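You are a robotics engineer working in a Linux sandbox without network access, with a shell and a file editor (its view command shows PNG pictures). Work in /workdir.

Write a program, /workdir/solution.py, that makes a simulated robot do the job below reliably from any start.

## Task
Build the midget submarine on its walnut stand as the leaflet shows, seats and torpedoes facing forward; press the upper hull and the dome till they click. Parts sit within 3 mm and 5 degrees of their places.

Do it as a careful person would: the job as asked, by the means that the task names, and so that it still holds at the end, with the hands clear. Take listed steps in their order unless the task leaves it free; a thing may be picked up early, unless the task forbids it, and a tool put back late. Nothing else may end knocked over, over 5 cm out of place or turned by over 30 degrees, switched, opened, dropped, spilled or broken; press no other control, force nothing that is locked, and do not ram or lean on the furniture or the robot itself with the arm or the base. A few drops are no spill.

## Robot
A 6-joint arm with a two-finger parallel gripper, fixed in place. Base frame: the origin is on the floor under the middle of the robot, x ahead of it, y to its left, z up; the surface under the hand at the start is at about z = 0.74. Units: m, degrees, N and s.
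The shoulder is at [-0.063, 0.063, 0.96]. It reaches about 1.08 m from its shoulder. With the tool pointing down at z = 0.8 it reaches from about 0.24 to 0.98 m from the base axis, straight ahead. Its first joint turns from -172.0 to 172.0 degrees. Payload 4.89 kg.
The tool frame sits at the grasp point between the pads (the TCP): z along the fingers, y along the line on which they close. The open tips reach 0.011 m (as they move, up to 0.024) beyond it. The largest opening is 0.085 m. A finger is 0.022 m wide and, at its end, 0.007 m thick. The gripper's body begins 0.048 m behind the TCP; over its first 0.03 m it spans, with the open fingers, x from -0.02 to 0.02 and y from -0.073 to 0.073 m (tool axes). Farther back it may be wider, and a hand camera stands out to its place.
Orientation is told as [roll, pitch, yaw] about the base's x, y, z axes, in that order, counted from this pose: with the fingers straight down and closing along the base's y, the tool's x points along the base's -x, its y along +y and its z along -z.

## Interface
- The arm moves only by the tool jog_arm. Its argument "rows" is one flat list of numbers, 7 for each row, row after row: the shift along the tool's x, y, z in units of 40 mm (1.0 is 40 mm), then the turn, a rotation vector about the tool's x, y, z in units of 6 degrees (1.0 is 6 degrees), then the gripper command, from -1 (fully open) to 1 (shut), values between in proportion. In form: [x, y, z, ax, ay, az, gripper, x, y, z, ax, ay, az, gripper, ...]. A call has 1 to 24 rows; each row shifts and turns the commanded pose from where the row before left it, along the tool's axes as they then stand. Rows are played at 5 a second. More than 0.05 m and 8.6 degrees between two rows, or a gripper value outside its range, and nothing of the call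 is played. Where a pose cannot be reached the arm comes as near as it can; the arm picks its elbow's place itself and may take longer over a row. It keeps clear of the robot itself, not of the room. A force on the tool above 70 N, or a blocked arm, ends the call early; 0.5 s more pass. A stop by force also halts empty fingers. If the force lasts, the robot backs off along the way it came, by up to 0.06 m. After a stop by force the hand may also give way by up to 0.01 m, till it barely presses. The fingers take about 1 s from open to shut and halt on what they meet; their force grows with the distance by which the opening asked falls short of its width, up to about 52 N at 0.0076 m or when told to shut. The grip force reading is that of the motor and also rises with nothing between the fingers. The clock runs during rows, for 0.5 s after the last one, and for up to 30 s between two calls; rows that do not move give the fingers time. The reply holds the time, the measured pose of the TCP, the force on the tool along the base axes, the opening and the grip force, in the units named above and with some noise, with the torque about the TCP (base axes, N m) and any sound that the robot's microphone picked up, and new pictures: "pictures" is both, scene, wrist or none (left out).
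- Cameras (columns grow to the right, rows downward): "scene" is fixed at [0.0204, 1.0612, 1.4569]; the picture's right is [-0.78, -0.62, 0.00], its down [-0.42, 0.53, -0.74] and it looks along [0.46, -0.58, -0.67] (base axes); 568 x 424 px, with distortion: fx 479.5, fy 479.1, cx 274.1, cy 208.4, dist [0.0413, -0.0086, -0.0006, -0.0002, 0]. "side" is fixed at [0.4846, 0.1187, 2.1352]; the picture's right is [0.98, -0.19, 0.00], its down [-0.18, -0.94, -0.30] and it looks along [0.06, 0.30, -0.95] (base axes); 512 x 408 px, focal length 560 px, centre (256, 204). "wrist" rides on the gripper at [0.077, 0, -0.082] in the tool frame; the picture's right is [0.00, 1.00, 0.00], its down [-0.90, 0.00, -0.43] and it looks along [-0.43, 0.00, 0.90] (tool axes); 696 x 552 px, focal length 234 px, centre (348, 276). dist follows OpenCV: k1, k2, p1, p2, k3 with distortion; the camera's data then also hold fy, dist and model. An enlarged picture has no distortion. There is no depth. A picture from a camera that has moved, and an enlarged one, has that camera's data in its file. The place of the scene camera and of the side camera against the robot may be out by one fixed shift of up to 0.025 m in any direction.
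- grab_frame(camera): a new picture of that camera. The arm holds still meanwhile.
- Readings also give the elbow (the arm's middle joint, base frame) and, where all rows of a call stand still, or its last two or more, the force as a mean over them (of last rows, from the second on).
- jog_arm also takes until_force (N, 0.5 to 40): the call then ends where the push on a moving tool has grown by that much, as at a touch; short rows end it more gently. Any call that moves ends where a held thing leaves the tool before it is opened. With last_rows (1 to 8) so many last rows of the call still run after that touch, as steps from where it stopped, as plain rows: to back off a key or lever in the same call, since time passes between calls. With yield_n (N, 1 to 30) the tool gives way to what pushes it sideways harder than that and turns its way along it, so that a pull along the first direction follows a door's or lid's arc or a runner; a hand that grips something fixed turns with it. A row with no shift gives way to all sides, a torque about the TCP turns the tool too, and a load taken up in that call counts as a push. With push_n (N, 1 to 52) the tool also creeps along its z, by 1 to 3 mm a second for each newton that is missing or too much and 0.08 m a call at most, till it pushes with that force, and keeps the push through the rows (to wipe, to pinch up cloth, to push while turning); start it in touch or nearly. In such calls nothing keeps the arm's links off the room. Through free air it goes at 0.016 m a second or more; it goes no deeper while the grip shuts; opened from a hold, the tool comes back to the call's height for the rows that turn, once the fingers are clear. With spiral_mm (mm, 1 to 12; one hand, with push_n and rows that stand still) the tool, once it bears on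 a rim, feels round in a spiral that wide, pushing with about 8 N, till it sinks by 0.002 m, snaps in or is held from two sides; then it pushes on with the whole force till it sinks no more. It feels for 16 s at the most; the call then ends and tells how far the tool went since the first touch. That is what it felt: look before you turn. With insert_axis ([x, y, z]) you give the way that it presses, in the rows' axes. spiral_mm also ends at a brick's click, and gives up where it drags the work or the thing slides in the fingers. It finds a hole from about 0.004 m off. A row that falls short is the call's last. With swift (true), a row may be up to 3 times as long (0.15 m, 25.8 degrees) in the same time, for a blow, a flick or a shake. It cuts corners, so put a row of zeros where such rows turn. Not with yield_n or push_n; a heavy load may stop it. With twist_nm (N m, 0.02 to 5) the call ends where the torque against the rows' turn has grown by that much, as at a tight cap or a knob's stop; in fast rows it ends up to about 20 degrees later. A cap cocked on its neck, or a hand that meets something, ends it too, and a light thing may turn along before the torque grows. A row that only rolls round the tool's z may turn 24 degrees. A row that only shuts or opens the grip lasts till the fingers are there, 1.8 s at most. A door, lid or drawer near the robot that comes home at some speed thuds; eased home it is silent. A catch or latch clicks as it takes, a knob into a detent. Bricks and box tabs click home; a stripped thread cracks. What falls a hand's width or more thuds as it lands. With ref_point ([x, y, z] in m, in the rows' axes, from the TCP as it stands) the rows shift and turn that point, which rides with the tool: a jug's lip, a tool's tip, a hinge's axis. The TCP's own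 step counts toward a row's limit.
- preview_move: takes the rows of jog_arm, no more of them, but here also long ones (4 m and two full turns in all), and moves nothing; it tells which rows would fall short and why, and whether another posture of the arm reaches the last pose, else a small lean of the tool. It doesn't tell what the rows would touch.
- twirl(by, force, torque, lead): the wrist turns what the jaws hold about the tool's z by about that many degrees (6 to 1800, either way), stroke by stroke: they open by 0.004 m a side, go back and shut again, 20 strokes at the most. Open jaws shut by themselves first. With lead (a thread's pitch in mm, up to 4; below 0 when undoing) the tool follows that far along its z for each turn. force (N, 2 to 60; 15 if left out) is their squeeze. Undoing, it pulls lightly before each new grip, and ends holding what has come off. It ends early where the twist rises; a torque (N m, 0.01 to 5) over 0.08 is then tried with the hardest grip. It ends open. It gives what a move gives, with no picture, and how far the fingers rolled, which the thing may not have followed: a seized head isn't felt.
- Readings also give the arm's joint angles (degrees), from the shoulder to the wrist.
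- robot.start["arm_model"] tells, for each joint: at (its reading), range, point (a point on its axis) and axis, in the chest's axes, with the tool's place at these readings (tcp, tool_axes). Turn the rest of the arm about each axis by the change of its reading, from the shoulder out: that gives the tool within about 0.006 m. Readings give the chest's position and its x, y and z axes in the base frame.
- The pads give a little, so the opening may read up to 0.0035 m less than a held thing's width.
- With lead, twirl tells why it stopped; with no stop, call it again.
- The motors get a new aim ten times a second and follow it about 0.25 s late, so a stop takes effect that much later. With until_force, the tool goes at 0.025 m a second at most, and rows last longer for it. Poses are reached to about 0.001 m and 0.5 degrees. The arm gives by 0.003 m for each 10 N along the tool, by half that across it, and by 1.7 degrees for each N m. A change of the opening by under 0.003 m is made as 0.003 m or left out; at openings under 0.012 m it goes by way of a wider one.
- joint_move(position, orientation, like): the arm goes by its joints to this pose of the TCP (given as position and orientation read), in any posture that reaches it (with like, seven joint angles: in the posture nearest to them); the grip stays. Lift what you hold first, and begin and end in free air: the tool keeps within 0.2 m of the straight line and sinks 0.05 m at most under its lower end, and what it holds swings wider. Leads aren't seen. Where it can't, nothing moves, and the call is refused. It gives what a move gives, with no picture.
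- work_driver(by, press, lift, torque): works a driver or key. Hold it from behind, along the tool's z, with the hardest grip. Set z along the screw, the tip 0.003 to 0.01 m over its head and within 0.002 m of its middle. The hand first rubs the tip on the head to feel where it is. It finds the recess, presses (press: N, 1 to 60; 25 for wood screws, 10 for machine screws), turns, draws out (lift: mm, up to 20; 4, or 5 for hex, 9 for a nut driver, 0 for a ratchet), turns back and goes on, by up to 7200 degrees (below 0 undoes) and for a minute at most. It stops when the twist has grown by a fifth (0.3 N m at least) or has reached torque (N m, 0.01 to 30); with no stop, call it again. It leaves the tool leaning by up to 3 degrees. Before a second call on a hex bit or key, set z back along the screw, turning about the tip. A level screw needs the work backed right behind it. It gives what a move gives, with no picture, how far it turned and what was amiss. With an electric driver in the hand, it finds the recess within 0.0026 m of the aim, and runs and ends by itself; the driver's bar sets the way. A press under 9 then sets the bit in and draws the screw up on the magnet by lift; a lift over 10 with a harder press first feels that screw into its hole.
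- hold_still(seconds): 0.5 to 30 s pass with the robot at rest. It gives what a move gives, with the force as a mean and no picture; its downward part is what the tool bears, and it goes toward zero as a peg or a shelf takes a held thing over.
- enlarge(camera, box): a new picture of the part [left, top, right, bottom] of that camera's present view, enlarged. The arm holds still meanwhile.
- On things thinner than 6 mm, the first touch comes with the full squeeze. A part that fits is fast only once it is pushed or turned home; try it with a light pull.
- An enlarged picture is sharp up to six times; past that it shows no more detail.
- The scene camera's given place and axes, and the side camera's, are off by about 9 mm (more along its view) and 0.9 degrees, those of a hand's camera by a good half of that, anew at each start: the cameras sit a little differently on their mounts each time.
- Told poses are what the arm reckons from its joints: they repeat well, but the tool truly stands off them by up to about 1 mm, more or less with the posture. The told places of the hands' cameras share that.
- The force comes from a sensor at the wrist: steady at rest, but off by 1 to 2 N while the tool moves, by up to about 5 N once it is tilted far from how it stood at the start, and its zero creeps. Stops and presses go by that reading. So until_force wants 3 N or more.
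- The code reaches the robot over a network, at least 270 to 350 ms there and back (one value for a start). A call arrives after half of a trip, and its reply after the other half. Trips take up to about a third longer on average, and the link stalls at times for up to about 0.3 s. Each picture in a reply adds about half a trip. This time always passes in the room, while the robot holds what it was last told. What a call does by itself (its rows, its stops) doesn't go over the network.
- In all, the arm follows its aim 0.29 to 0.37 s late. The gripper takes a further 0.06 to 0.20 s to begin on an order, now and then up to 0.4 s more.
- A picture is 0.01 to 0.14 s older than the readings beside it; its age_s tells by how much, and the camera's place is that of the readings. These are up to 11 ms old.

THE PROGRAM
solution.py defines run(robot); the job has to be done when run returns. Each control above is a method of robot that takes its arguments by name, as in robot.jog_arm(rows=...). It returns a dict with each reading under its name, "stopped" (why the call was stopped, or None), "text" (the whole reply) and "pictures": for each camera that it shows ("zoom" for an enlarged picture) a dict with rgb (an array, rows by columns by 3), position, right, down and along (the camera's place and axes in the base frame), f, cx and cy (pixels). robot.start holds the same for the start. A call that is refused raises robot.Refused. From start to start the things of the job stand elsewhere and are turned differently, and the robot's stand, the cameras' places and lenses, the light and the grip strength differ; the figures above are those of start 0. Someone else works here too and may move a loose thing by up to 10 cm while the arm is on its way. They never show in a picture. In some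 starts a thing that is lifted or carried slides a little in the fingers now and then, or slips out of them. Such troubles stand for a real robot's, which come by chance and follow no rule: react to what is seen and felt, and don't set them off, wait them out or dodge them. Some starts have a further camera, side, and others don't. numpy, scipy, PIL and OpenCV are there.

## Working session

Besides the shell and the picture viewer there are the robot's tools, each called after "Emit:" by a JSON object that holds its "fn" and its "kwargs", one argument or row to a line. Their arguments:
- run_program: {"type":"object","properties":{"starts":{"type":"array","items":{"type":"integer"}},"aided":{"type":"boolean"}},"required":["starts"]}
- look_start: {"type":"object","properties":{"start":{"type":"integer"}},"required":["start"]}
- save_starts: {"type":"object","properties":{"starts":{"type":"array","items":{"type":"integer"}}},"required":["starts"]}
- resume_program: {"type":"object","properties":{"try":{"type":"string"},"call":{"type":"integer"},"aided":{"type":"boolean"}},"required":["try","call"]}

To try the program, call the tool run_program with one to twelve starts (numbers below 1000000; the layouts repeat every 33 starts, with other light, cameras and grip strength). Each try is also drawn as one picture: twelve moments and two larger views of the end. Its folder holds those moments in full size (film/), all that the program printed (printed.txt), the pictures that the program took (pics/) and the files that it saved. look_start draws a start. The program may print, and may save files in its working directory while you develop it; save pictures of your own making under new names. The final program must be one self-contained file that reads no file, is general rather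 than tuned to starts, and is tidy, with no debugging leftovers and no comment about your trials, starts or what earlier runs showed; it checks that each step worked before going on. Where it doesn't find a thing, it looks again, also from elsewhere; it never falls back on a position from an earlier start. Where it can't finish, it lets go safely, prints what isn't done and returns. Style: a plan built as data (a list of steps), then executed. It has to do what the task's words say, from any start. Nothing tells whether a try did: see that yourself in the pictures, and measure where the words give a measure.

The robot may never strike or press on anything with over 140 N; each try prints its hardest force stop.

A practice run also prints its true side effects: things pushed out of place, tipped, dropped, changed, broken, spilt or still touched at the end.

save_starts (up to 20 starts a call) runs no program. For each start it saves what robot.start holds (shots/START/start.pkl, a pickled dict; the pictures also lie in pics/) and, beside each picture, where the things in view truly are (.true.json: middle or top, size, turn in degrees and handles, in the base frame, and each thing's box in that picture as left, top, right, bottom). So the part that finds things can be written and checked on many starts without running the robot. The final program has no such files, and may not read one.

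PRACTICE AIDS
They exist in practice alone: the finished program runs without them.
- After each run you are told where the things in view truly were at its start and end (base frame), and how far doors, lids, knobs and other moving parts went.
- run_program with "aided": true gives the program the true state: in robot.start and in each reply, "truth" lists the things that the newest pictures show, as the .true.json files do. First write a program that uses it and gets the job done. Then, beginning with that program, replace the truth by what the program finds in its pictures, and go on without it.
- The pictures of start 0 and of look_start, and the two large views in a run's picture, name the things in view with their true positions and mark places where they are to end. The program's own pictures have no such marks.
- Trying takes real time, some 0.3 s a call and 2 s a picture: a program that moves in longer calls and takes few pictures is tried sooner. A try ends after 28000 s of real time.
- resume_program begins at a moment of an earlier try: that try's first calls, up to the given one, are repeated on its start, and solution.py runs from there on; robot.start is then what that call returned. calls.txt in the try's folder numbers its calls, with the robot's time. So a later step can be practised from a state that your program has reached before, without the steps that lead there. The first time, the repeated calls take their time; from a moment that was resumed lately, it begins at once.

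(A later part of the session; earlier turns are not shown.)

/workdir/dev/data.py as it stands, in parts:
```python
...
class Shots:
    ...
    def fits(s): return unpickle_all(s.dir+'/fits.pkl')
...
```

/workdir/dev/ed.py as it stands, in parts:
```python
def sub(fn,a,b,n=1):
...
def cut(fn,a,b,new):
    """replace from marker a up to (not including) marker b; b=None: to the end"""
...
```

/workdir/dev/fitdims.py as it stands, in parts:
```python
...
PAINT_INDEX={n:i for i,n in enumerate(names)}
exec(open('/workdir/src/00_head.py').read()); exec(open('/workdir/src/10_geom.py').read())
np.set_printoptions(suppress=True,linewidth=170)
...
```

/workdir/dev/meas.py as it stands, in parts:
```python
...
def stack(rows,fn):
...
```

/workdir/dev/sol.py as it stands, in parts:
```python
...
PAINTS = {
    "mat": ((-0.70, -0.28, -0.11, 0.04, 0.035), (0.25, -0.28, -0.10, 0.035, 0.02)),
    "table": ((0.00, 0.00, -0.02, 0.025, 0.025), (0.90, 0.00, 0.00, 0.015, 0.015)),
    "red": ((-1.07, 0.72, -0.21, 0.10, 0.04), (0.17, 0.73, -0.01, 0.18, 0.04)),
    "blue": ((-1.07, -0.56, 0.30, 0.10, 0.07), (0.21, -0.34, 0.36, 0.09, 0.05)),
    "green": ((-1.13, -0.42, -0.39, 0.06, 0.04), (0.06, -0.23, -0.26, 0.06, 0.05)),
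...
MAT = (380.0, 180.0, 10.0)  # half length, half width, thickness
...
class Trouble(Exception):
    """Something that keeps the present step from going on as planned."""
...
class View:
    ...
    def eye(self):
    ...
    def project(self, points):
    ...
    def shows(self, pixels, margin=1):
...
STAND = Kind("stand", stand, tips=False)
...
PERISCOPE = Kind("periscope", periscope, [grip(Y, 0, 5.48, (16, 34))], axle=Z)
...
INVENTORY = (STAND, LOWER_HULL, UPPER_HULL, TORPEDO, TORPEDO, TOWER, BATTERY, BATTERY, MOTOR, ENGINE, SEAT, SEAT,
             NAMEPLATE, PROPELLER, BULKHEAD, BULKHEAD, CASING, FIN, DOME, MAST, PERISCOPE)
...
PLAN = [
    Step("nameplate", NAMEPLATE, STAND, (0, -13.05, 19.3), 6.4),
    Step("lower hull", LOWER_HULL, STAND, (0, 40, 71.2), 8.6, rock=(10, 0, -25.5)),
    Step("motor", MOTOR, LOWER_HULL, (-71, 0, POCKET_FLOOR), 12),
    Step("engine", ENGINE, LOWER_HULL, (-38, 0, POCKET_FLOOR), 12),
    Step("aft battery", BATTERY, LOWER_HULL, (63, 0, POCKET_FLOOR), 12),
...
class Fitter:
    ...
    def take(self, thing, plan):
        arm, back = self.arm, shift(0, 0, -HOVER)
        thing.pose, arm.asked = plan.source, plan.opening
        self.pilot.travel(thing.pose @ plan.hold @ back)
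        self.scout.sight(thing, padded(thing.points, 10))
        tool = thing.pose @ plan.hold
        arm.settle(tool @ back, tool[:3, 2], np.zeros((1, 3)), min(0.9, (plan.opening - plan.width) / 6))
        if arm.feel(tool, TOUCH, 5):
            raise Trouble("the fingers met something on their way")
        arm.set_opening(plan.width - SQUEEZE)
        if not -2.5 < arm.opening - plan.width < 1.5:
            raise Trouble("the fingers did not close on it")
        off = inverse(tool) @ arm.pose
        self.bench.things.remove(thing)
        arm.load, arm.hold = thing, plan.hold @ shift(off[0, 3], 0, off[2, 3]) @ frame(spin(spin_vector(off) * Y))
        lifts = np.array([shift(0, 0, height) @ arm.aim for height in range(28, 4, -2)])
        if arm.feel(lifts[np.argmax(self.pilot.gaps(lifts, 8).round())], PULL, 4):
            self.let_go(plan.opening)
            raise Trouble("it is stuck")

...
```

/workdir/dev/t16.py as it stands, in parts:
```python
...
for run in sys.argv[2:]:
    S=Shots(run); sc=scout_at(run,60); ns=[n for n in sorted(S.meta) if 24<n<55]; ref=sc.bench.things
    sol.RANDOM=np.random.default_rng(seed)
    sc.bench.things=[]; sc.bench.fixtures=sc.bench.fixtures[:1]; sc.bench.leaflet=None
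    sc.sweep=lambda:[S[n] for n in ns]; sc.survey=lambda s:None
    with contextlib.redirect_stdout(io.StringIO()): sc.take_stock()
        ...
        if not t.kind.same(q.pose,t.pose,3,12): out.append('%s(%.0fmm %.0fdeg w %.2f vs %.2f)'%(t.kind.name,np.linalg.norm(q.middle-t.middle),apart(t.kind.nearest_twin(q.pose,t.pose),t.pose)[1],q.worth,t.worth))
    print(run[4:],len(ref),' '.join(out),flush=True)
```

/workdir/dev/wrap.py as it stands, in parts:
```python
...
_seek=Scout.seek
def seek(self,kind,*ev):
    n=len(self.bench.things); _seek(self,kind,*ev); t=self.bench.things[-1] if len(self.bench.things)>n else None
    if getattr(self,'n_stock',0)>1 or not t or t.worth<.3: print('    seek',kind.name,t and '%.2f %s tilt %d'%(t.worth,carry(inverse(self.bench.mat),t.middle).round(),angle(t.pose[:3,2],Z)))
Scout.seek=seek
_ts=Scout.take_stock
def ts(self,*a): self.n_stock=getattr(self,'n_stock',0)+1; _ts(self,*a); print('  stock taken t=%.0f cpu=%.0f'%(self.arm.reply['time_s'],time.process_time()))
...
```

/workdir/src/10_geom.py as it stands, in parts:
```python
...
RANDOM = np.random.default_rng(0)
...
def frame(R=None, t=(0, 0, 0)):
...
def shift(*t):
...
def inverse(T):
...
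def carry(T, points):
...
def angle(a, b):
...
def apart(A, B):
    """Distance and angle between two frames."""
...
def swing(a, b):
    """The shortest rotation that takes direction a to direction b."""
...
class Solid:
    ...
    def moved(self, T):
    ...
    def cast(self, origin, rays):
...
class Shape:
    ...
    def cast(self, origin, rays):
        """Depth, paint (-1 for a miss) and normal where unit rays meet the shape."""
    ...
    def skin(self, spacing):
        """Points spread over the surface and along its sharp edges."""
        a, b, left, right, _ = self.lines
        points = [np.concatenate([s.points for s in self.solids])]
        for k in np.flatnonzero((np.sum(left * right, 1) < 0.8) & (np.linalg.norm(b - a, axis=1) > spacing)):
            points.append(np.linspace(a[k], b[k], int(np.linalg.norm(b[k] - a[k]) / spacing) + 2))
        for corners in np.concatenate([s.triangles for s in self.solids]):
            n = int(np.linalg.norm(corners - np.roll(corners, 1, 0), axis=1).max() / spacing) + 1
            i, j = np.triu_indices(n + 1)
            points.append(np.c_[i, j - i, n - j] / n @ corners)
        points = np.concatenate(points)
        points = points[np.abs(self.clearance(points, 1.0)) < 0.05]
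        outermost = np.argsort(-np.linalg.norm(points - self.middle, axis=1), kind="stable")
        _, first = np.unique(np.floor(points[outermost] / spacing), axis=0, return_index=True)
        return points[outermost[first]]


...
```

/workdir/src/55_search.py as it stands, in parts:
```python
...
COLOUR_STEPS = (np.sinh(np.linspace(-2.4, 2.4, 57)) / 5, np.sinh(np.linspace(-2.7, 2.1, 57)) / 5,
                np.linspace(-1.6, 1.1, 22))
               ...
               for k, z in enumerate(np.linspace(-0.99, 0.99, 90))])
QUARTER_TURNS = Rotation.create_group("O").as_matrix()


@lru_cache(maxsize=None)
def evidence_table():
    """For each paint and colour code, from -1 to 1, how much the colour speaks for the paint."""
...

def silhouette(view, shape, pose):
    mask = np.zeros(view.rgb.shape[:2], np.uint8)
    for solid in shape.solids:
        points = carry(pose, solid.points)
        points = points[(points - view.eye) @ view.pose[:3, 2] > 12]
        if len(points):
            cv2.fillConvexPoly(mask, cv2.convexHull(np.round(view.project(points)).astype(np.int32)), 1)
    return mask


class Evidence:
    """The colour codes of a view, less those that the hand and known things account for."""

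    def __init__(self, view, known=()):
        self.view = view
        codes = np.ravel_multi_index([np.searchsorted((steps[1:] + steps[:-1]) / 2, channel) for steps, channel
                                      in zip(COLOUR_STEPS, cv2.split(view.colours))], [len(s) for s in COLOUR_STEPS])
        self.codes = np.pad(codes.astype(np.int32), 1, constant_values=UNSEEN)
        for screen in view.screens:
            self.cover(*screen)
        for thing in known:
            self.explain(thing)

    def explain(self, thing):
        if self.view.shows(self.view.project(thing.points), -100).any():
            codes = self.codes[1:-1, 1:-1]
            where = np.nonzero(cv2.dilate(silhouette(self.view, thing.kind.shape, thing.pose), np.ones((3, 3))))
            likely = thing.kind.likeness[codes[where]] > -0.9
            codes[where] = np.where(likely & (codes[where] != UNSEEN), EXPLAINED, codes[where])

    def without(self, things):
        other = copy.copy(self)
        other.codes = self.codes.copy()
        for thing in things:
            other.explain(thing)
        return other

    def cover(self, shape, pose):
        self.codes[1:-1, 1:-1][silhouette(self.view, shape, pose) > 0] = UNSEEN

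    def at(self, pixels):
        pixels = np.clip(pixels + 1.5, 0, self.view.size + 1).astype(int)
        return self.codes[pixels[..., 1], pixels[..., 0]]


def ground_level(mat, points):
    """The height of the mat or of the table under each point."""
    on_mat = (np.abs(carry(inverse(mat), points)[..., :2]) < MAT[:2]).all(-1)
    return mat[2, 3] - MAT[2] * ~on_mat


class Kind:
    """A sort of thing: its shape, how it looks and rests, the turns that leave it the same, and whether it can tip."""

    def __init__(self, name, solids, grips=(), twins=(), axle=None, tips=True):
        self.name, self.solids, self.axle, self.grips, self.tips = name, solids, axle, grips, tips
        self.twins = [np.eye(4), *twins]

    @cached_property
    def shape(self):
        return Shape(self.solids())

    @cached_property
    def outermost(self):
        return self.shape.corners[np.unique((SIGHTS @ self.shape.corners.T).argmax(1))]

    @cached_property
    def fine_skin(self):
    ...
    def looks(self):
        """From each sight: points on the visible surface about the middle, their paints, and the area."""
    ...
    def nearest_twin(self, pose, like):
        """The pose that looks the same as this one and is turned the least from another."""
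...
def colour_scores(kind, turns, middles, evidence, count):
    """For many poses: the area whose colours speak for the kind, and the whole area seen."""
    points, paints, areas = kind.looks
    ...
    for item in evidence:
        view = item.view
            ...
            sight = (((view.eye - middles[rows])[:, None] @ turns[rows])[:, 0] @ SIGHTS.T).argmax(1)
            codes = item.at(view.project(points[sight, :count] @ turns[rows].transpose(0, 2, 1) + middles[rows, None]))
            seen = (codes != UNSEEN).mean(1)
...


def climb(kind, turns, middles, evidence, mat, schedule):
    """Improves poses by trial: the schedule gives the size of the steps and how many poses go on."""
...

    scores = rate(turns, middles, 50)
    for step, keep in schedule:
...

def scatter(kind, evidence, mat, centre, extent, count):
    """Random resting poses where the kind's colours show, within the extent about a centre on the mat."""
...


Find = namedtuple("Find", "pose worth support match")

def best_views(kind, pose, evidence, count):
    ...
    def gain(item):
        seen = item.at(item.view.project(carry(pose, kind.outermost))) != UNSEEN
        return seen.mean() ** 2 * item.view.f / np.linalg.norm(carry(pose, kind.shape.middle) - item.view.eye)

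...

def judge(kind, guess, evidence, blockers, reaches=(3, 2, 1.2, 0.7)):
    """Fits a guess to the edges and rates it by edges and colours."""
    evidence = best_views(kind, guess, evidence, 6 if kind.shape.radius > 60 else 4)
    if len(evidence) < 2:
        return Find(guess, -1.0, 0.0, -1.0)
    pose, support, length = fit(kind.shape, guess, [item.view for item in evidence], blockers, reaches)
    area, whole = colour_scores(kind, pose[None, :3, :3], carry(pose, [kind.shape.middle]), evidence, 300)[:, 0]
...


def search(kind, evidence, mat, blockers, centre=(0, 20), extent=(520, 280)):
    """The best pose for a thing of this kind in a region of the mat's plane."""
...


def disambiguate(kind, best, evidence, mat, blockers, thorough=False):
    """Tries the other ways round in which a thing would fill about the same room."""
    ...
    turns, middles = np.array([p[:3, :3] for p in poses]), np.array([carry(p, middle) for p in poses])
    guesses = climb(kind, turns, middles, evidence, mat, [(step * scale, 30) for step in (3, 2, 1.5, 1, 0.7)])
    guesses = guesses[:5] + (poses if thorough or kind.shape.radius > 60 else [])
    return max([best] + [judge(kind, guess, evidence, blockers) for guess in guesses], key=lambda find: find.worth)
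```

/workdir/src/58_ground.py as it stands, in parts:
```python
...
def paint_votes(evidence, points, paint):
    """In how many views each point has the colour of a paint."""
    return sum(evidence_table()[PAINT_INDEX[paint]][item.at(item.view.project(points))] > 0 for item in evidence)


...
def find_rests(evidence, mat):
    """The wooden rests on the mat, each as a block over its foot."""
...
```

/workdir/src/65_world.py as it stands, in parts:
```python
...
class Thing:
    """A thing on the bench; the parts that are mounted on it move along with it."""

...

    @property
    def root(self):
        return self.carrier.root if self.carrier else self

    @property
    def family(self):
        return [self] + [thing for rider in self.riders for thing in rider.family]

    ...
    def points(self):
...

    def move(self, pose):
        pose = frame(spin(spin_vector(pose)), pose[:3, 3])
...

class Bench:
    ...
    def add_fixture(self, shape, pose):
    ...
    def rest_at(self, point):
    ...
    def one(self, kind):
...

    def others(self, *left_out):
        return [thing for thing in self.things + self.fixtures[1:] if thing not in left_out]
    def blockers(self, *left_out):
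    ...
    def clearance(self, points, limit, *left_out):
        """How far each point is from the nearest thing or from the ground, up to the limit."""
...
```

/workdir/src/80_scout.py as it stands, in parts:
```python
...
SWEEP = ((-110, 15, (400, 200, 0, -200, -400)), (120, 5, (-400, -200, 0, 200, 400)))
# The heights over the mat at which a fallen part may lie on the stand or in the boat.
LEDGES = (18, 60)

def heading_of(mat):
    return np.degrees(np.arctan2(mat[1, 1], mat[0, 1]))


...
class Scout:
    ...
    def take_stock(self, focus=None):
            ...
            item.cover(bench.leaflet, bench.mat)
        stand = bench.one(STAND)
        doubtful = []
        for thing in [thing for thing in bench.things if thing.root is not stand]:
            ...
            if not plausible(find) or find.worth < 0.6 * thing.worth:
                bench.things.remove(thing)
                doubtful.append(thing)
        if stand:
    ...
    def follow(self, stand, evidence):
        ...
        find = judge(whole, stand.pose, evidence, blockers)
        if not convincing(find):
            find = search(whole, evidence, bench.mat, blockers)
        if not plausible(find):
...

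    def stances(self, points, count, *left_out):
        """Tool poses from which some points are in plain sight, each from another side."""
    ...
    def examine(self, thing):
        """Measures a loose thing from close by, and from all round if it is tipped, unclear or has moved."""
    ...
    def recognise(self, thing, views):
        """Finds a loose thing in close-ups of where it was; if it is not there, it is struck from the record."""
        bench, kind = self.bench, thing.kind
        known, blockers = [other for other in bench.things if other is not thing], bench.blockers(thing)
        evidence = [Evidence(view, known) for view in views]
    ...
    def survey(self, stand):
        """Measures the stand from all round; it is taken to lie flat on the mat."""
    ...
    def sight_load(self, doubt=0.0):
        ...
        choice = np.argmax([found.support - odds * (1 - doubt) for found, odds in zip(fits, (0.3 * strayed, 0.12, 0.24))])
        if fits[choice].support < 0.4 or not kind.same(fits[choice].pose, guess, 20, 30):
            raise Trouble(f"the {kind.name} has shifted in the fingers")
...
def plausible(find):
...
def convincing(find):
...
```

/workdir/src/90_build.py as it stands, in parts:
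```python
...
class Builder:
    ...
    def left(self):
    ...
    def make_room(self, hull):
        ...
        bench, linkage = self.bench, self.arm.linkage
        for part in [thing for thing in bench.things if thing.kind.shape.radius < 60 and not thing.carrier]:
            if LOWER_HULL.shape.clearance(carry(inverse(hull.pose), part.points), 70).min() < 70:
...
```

```bash
cd /workdir; cp -r src /tmp/src_029
cd dev; python - <<'EOF'
from ed import *
F='src/55_search.py'
cut(F,'@lru_cache(maxsize=None)\ndef evidence_table','def silhouette','''CODES = int(np.prod([len(steps) for steps in COLOUR_STEPS]))
UNSEEN = 2 * CODES
CELL = 3  # pixels along a cell of the maps of known things


@lru_cache(maxsize=None)
def evidence_table():
    """For each paint and colour code, from -1 to 1, how much the colour speaks for the paint.

    A second run of codes stands for colours that a known thing accounts for; they speak for nothing else.
    """
    red, blue, light = (v.ravel() for v in np.meshgrid(*COLOUR_STEPS, indexing="ij"))
    likely = []
    for shade, lit in np.array(list(PAINTS.values())):
        level, *hue, red_spread, blue_spread = (np.interp(light, (shade[0], lit[0]), ends) for ends in zip(shade, lit))
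        off = ((light - level) / 0.12) ** 2 + ((red - hue[0]) / red_spread) ** 2 + ((blue - hue[1]) / blue_spread) ** 2
        likely.append((1 + off / 6) ** -4.5 / (red_spread * blue_spread * (lit[0] - shade[0] + 0.3)))
    likely = np.array(likely)
    usual = 0.5 * likely[0] + 0.2 * likely[1] + 0.3 * likely.mean(0) + 0.05
    table = np.tanh(0.5 * np.log(likely / usual)).astype(np.float32)
    return np.c_[table, np.minimum(table, 0), 0 * table[:, 0]]


@lru_cache(maxsize=None)
def paints_of_codes():
    """For each colour code, a bit for each paint that may look like it."""
    return (1 << np.arange(len(PAINTS))) @ (evidence_table() > -0.9)


'''.replace('CODES = int','CODES = int',1))
sub(F,'''QUARTER_TURNS = Rotation.create_group("O").as_matrix()


CODES''','''QUARTER_TURNS = Rotation.create_group("O").as_matrix()
CODES''')
cut(F,'class Evidence:','def ground_level','''class Evidence:
    """The colour codes of a view, with the depth and the paints of the known things in it."""

    def __init__(self, view, known=()):
        self.view = view
        codes = np.ravel_multi_index([np.searchsorted((steps[1:] + steps[:-1]) / 2, channel) for steps, channel
                                      in zip(COLOUR_STEPS, cv2.split(view.colours))], [len(s) for s in COLOUR_STEPS])
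        self.codes = codes.astype(np.int32)
        self.depths = np.full(codes[::CELL, ::CELL].shape, np.inf, np.float32)
        self.paints = np.zeros(self.depths.shape, np.int32)
        for screen in view.screens:
            self.cover(*screen)
        for thing in known:
            self.explain(thing)

    def explain(self, thing):
        """Takes a thing as known. A small one may show any of its paints anywhere."""
        view, shape = self.view, thing.kind.shape
        if not view.shows(view.project(thing.points), -100).any():
            return
        cells = np.argwhere(silhouette(view, shape, thing.pose)[::CELL, ::CELL])
        depth, paint, _ = shape.cast(carry(inverse(thing.pose), view.eye), view.rays(CELL * cells[:, ::-1]) @ thing.pose[:3, :3])
        nearer = depth < self.depths[tuple(cells.T)]
        cells, own = tuple(cells[nearer].T), sum({1 << solid.paint for solid in shape.solids})
        self.depths[cells], self.paints[cells] = depth[nearer], own if thing.kind.small else 1 << paint[nearer]
        around = np.bitwise_or.reduce([np.roll(self.paints, step, (0, 1)) for step in itertools.product((-1, 0, 1), repeat=2)])
        y, x = np.nonzero(around.repeat(CELL, 0).repeat(CELL, 1)[:view.size[1], :view.size[0]] * (self.codes != UNSEEN))
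        plain = self.codes[y, x] % CODES
        self.codes[y, x] = plain + CODES * (paints_of_codes()[plain] & around[y // CELL, x // CELL] > 0)

    def without(self, things):
        other = copy.deepcopy(self, {id(self.view): self.view}) if things else self
        for thing in things:
            other.explain(thing)
        return other

    def cover(self, shape, pose):
        self.codes[silhouette(self.view, shape, pose) > 0] = UNSEEN

    def at(self, points):
        """The codes at which points show."""
        pixels = self.view.project(points)
        x, y = np.moveaxis(np.clip(pixels + 0.5, 0, self.view.size - 1).astype(int), -1, 0)
        rays = points - self.view.eye
        in_front = np.einsum("...i,...i", rays, rays) < (self.depths[y // CELL, x // CELL] + 4) ** 2
        return np.where(in_front & self.view.shows(pixels, 0), self.codes[y, x], UNSEEN)


''')
sub(F,'''    @cached_property
    def outermost(self):''','''    @property
    def small(self):
        return self.shape.radius < 60

    @cached_property
    def outermost(self):''')
cut(F,'''    @cached_property
    def likeness''','''    @cached_property
    def balance''','')
sub(F,'codes = item.at(view.project(points[sight, :count] @ turns[rows].transpose(0, 2, 1) + middles[rows, None]))','codes = item.at(points[sight, :count] @ turns[rows].transpose(0, 2, 1) + middles[rows, None])')
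cut(F,'def climb(','    scores = rate(turns, middles, 50)','''def climb(kind, turns, middles, evidence, bench, schedule):
    """Improves poses by trial: the schedule gives the size of the steps and how many poses go on.

    A pose is marked down where it floats or cuts into a known thing.
    """
    def rate(turns, middles, count):
        corners = (kind.outermost - kind.shape.middle) @ turns.transpose(0, 2, 1) + middles[:, None]
        lift = Z * np.maximum(ground_level(bench.mat, corners) - corners[..., 2], 0).max(1, keepdims=True)
        middles += lift
        gaps = bench.clearance(corners + lift[:, None], 6, *bench.fixtures).min(1)
        area, whole = colour_scores(kind, turns, middles, evidence, count)
        return area - whole * np.maximum(0.02 * gaps, 0.05 * (-1.5 - gaps)).clip(0)

''')
cut(F,'def scatter(','Find = namedtuple','''def scatter(kind, evidence, bench, centre, extent, count):
    """Random poses where the kind's colours show, within the extent about a centre on the mat.

    They rest on the ground; if the extent has a height, they may also lie on the known things.
    """
    mat, pitch, heaped = bench.mat, 4.0, len(extent) > 2
    spans = [np.arange(middle - half, middle + half, pitch) for middle, half in zip(centre, extent)]
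    cells = carry(mat, np.stack(np.meshgrid(*spans, np.arange(0, extent[2], 7.0) if heaped else [0]), -1).reshape(-1, 3))
    cells[:, 2] += ground_level(mat, cells) - mat[2, 3] + min(12, np.ptp(kind.outermost[:, 2]) * 0.7)
    if heaped:
        cells = cells[np.abs(bench.clearance(cells, 20) - 9) < 9]
    paints, shares = np.unique(kind.looks[1], return_counts=True)
    likeness = np.maximum(evidence_table()[paints[shares > 0.12 * shares.sum()]].max(0), 0)
    codes = np.array([item.at(cells) for item in evidence])
    chance = (likeness[codes].sum(0) / np.maximum((codes != UNSEEN).sum(0), 2 + heaped)) ** 3 + 1e-9
    spots = cells[RANDOM.choice(len(cells), count, p=chance / chance.sum())]
    turns = Rotation.from_rotvec(np.outer(RANDOM.uniform(0, 2 * np.pi, count), Z)).as_matrix()
    if kind.tips:
        downs, margins = map(np.array, zip(*kind.footings))
        rests = np.array([swing(down, -Z)[:3, :3] for down in (*downs, -Z)])
        weights, askew = np.r_[margins / margins.sum(), 0.6], count // (2 if heaped else 6)
        turns = turns @ rests[RANDOM.choice(len(rests), count, p=weights / weights.sum())]
        turns[:askew] = Rotation.random(askew, RANDOM).as_matrix()
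    inside = kind.looks[0].reshape(-1, 3)
    middles = spots - 0.8 * (turns @ inside[RANDOM.integers(len(inside), size=count), :, None])[..., 0]
    if not heaped:
        corners = (kind.outermost - kind.shape.middle) @ turns.transpose(0, 2, 1) + middles[:, None]
        middles[:, 2] -= (corners[..., 2] - ground_level(mat, corners)).min(1)
    return turns, middles


''')
sub(F,'seen = item.at(item.view.project(carry(pose, kind.outermost))) != UNSEEN','seen = item.at(carry(pose, kind.outermost)) != UNSEEN')
sub(F,'def judge(kind, guess, evidence, blockers, reaches','def judge(kind, guess, evidence, bench, reaches')
sub(F,'6 if kind.shape.radius > 60 else 4)','4 if kind.small else 6)')
sub(F,'[item.view for item in evidence], blockers, reaches)','[item.view for item in evidence], bench.blockers(), reaches)')
cut(F,'def search(','def disambiguate','''def search(kind, evidence, bench, centre=(0, 20), extent=(520, 280)):
    """The best pose for a thing of this kind in a region of the mat's plane."""
    scale = np.clip(kind.shape.radius / 20, 1, 3)
    schedule = [(6 * scale, 120), (4 * scale, 80), (3 * scale, 60), (2 * scale, 40), (2, 30), (1.5, 24), (1, 20)]
    guesses = climb(kind, *scatter(kind, evidence, bench, centre, extent, 4000), evidence, bench, schedule)
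    best = max((judge(kind, guess, evidence, bench) for guess in guesses[:6]), key=lambda find: find.worth)
    return disambiguate(kind, best, evidence, bench)


''')
sub(F,'def disambiguate(kind, best, evidence, mat, blockers, thorough=False)','def disambiguate(kind, best, evidence, bench, thorough=False)')
sub(F,'guesses = climb(kind, turns, middles, evidence, mat, [(step','guesses = climb(kind, turns, middles, evidence, bench, [(step')
sub(F,'if thorough or kind.shape.radius > 60 else','if thorough or not kind.small else')
sub(F,'[judge(kind, guess, evidence, blockers) for guess in guesses], key','[judge(kind, guess, evidence, bench) for guess in guesses], key')
sub('src/58_ground.py','[item.at(item.view.project(points))] > 0','[item.at(points)] > 0')
sub('src/65_world.py','''    def others(self, *left_out):''','''    def without(self, *things):
        bench = copy.copy(self)
        bench.things = [thing for thing in self.things if thing not in things]
        return bench

    def others(self, *left_out):''')
sub('src/10_geom.py','''        points = points[np.abs(self.clearance(points, 1.0)) < 0.05]
''','''        points = np.concatenate([some[np.abs(self.clearance(some, 1.0)) < 0.05]
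                                 for some in np.array_split(points, len(points) // 20000 + 1)])
''')
sub('src/90_build.py','if thing.kind.shape.radius < 60 and not thing.carrier','if thing.kind.small and not thing.carrier')
F='src/80_scout.py'
cut(F,'# The heights over the mat','\n\ndef heading_of','''# The parts of the bench, by centre and extent, that are searched one by one for a thing that is hard to find.
TILES = [((x, y), (150, 140)) for x in (-375, -125, 125, 375) for y in (-105, 135)]
HEAP = 125  # how high over the mat a fallen part may lie
SURE = 0.55  # the worth from which a find needs no second thought
''')
cut(F,'        stand = bench.one(STAND)\n        doubtful','    def stances','''        stand, lost = bench.one(STAND), []
        for thing in [thing for thing in bench.things if thing.root is not stand]:
            find = judge(thing.kind, thing.pose, evidence, bench.without(thing))
            if not plausible(find) or find.worth < 0.6 * thing.worth:
                bench.things.remove(thing)
                lost.append(thing)
        if stand:
            self.follow(stand, evidence)
        for thing, item in itertools.product(bench.things, evidence):
            item.explain(thing)
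        doubtful = []
        for kind in bench.missing():
            if (thing := self.seek(kind, evidence, lost, focus)) and thing.worth < SURE - 0.1:
                doubtful.append(thing)
        for rest in find_rests(evidence, bench.mat):
            if bench.rest_at(rest.middle) is None:
                bench.add_fixture(rest, np.eye(4))
        if stand := bench.one(STAND):
            self.survey(stand)
        for thing in doubtful:
            for _ in range(3):
                with contextlib.suppress(Trouble):
                    self.examine(thing)
                if thing in bench.things or not (thing := self.seek(thing.kind, evidence, lost, focus)):
                    break

    def follow(self, stand, evidence):
        """Finds the stand with all that is built on it, in case it was moved."""
        bench, whole = self.bench.without(*stand.family), stand.whole
        find = judge(whole, stand.pose, evidence, bench)
        if not convincing(find):
            find = search(whole, evidence, bench)
        if not plausible(find):
            raise Trouble("the stand is not in sight")
        stand.move(find.pose)

    def finds(self, kind, evidence, lost, focus):
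        """Searches for a thing: where it was or belongs, round the focus, on the boat, and all over the bench."""
        bench, stand = self.bench, self.bench.one(STAND)
        yield search(kind, evidence, bench)
        guesses = [thing.pose for thing in lost if thing.kind is kind]
        if kind is PERISCOPE:
            guesses += [shift(*rest.middle[:2], bench.mat[2, 3]) for rest in find_rests(evidence, bench.mat)]
        for step in PLAN:
            if step.kind is kind and (carrier := bench.one(step.carrier)) and not carrier.bears(step.place):
                guesses.append(carrier.pose @ shift(step.place))
        for guess in guesses:
            yield judge(kind, guess, evidence, bench, (5, 3, 2, 1.2, 0.7))
        heaps = [] if focus is None else [(focus, (40, 40, HEAP)), (focus, (100, 100, HEAP))]
        if stand and focus is not None:
            heaps += [(carry(stand.pose, (x, 35, 0)), (110, 90, HEAP)) for x in (-100, 90)]
        for centre, extent in heaps:
            yield search(kind, evidence, bench, carry(inverse(bench.mat), centre)[:2], extent)
        for tile in TILES:
            yield search(kind, evidence, bench, *tile)

    def seek(self, kind, evidence, lost, focus):
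        """Puts the best find of a kind on record, if there is one; those far off the mat count for less.

        Finds that did not bear a closer look are passed over, till nothing else is left.
        """
        def rank(find):
            middle = carry(inverse(bench.mat) @ find.pose, kind.shape.middle)
            return find.worth - 0.003 * max((np.abs(middle[:2]) - MAT[:2]).max() - 30, 0)

        bench, best = self.bench, None
        fresh = [item.without([thing for thing in self.phantoms if thing.kind is kind]) for item in evidence]
        for find in self.finds(kind, fresh, lost, focus):
            best = max(best or find, find, key=rank)
            if rank(best) > SURE:
                break
        if not plausible(best):
            self.phantoms = [thing for thing in self.phantoms if thing.kind is not kind]
            return None
        thing = Thing(kind, kind.nearest_twin(best.pose, bench.mat), best.worth)
        bench.things.append(thing)
        for item in evidence:
            item.explain(thing)
        return thing

''')
cut(F,'''        bench, kind = self.bench, thing.kind
        known, blockers''','''        if not convincing(find):
            bench.things.remove(thing)''','''        bench, kind = self.bench.without(thing), thing.kind
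        evidence = [Evidence(view, bench.things) for view in views]
        find = judge(kind, thing.pose, evidence, bench)
        for extent in ((50, 50), (50, 50, HEAP)):
            if not convincing(find):
                find = search(kind, evidence, bench, carry(inverse(bench.mat), thing.middle)[:2], extent)
        find = disambiguate(kind, find, evidence, bench, thorough=True)
''')
sub(F,'''            bench.things.remove(thing)
            self.phantoms.append(thing)''','''            self.bench.things.remove(thing)
            self.phantoms.append(thing)''')
sub(F,'if fits[choice].support < 0.4 or not','if fits[choice].support < (0.35 if choice else 0.25) or not')
sub('src/65_world.py','''    def without(self''','''    def missing(self):
        """The kinds of the things that are not on record, once for each."""
        return [kind for k, kind in enumerate(INVENTORY)
                if sum(thing.kind is kind for thing in self.things) < INVENTORY[:k + 1].count(kind)]

    def without(self''')
sub('src/65_world.py','''    def move(self, pose):''','''    def bears(self, place):
        """Whether a part is mounted at this place of its frame."""
        return any(apart(rider.pose, self.pose @ shift(place))[0] < 6 for rider in self.riders)

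    def move(self, pose):''')
sub('dev/wrap.py',"n=len(self.bench.things); _seek(self,kind,*ev); t=self.bench.things[-1] if len(self.bench.things)>n else None","t=_seek(self,kind,*ev)")
sub('dev/wrap.py',"angle(t.pose[:3,2],Z)))\nScout.seek=seek","angle(t.pose[:3,2],Z)))\n    return t\nScout.seek=seek")
sub('dev/wrap.py',"or not t or t.worth<.3","or not t or t.worth<.45")
EOF
../build.sh; sed -i 's/sc.survey=lambda s:None/sc.survey=sc.examine=lambda s:None/; s/scout_at(run,60)/scout_at(run,61)/' t16.py; sed -i 's/print(run\[4:\],len(ref),/print(run[4:],len(ref),"cpu %d"%time.process_time(),"low",[(t.kind.name,round(float(t.worth),2)) for t in sc.bench.things if t.worth<.55],/' t16.py
export OMP_NUM_THREADS=1; (python t16.py 1 028_start3300 028_start3302 028_start3303 028_start3308 > /tmp/o1 &  python t16.py 1 028_start3314 028_start3317 028_start3322 028_start3310 > /tmp/o2; wait); cat /tmp/o1 /tmp/o2
```

```text
start3300 21 cpu 55 low [('periscope', 0.48)] 
start3302 21 cpu 110 low [('periscope', 0.49)] 
start3303 21 cpu 161 low [('periscope', 0.52)] 
start3308 21 cpu 212 low [('periscope', 0.49)] 
start3314 21 cpu 54 low [('periscope', 0.45)] 
start3317 21 cpu 104 low [('periscope', 0.45)] battery(1mm 180deg w 0.88 vs 1.01) bow casing(0mm 180deg w 0.75 vs 0.74)
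start3322 21 cpu 178 low [('air mast', 0.35), ('periscope', 0.39)] 
start3310 21 cpu 235 low [('periscope', 0.47)] bulkhead(1mm 16deg w 0.66 vs 0.82)/workdir/dev/sol.py:1154: RuntimeWarning: invalid value encountered in divide
  return totals[:2] / np.maximum(totals[2], min(len(evidence), 2.5))
```

```bash
cd /workdir; wc -l src/*.py; ls runs | tail -20
```

```text
    18 src/00_head.py
   265 src/10_geom.py
   189 src/20_kit.py
   182 src/30_arm.py
   198 src/40_camera.py
   106 src/50_fit.py
   313 src/55_search.py
    69 src/58_ground.py
    78 src/60_plan.py
   108 src/65_world.py
   204 src/70_holds.py
    95 src/75_pilot.py
   296 src/80_scout.py
   179 src/85_hands.py
   163 src/90_build.py
  2463 total
028_start3300
028_start3302
028_start3303
028_start3306
028_start3308
028_start3310
028_start3314
028_start3317
028_start3322
028_start3326
028_start3329
028_start3330
029_start3300
029_start3302
029_start3303
029_start3306
029_start3317
029_start3322
029_start3326
029_start3329
```

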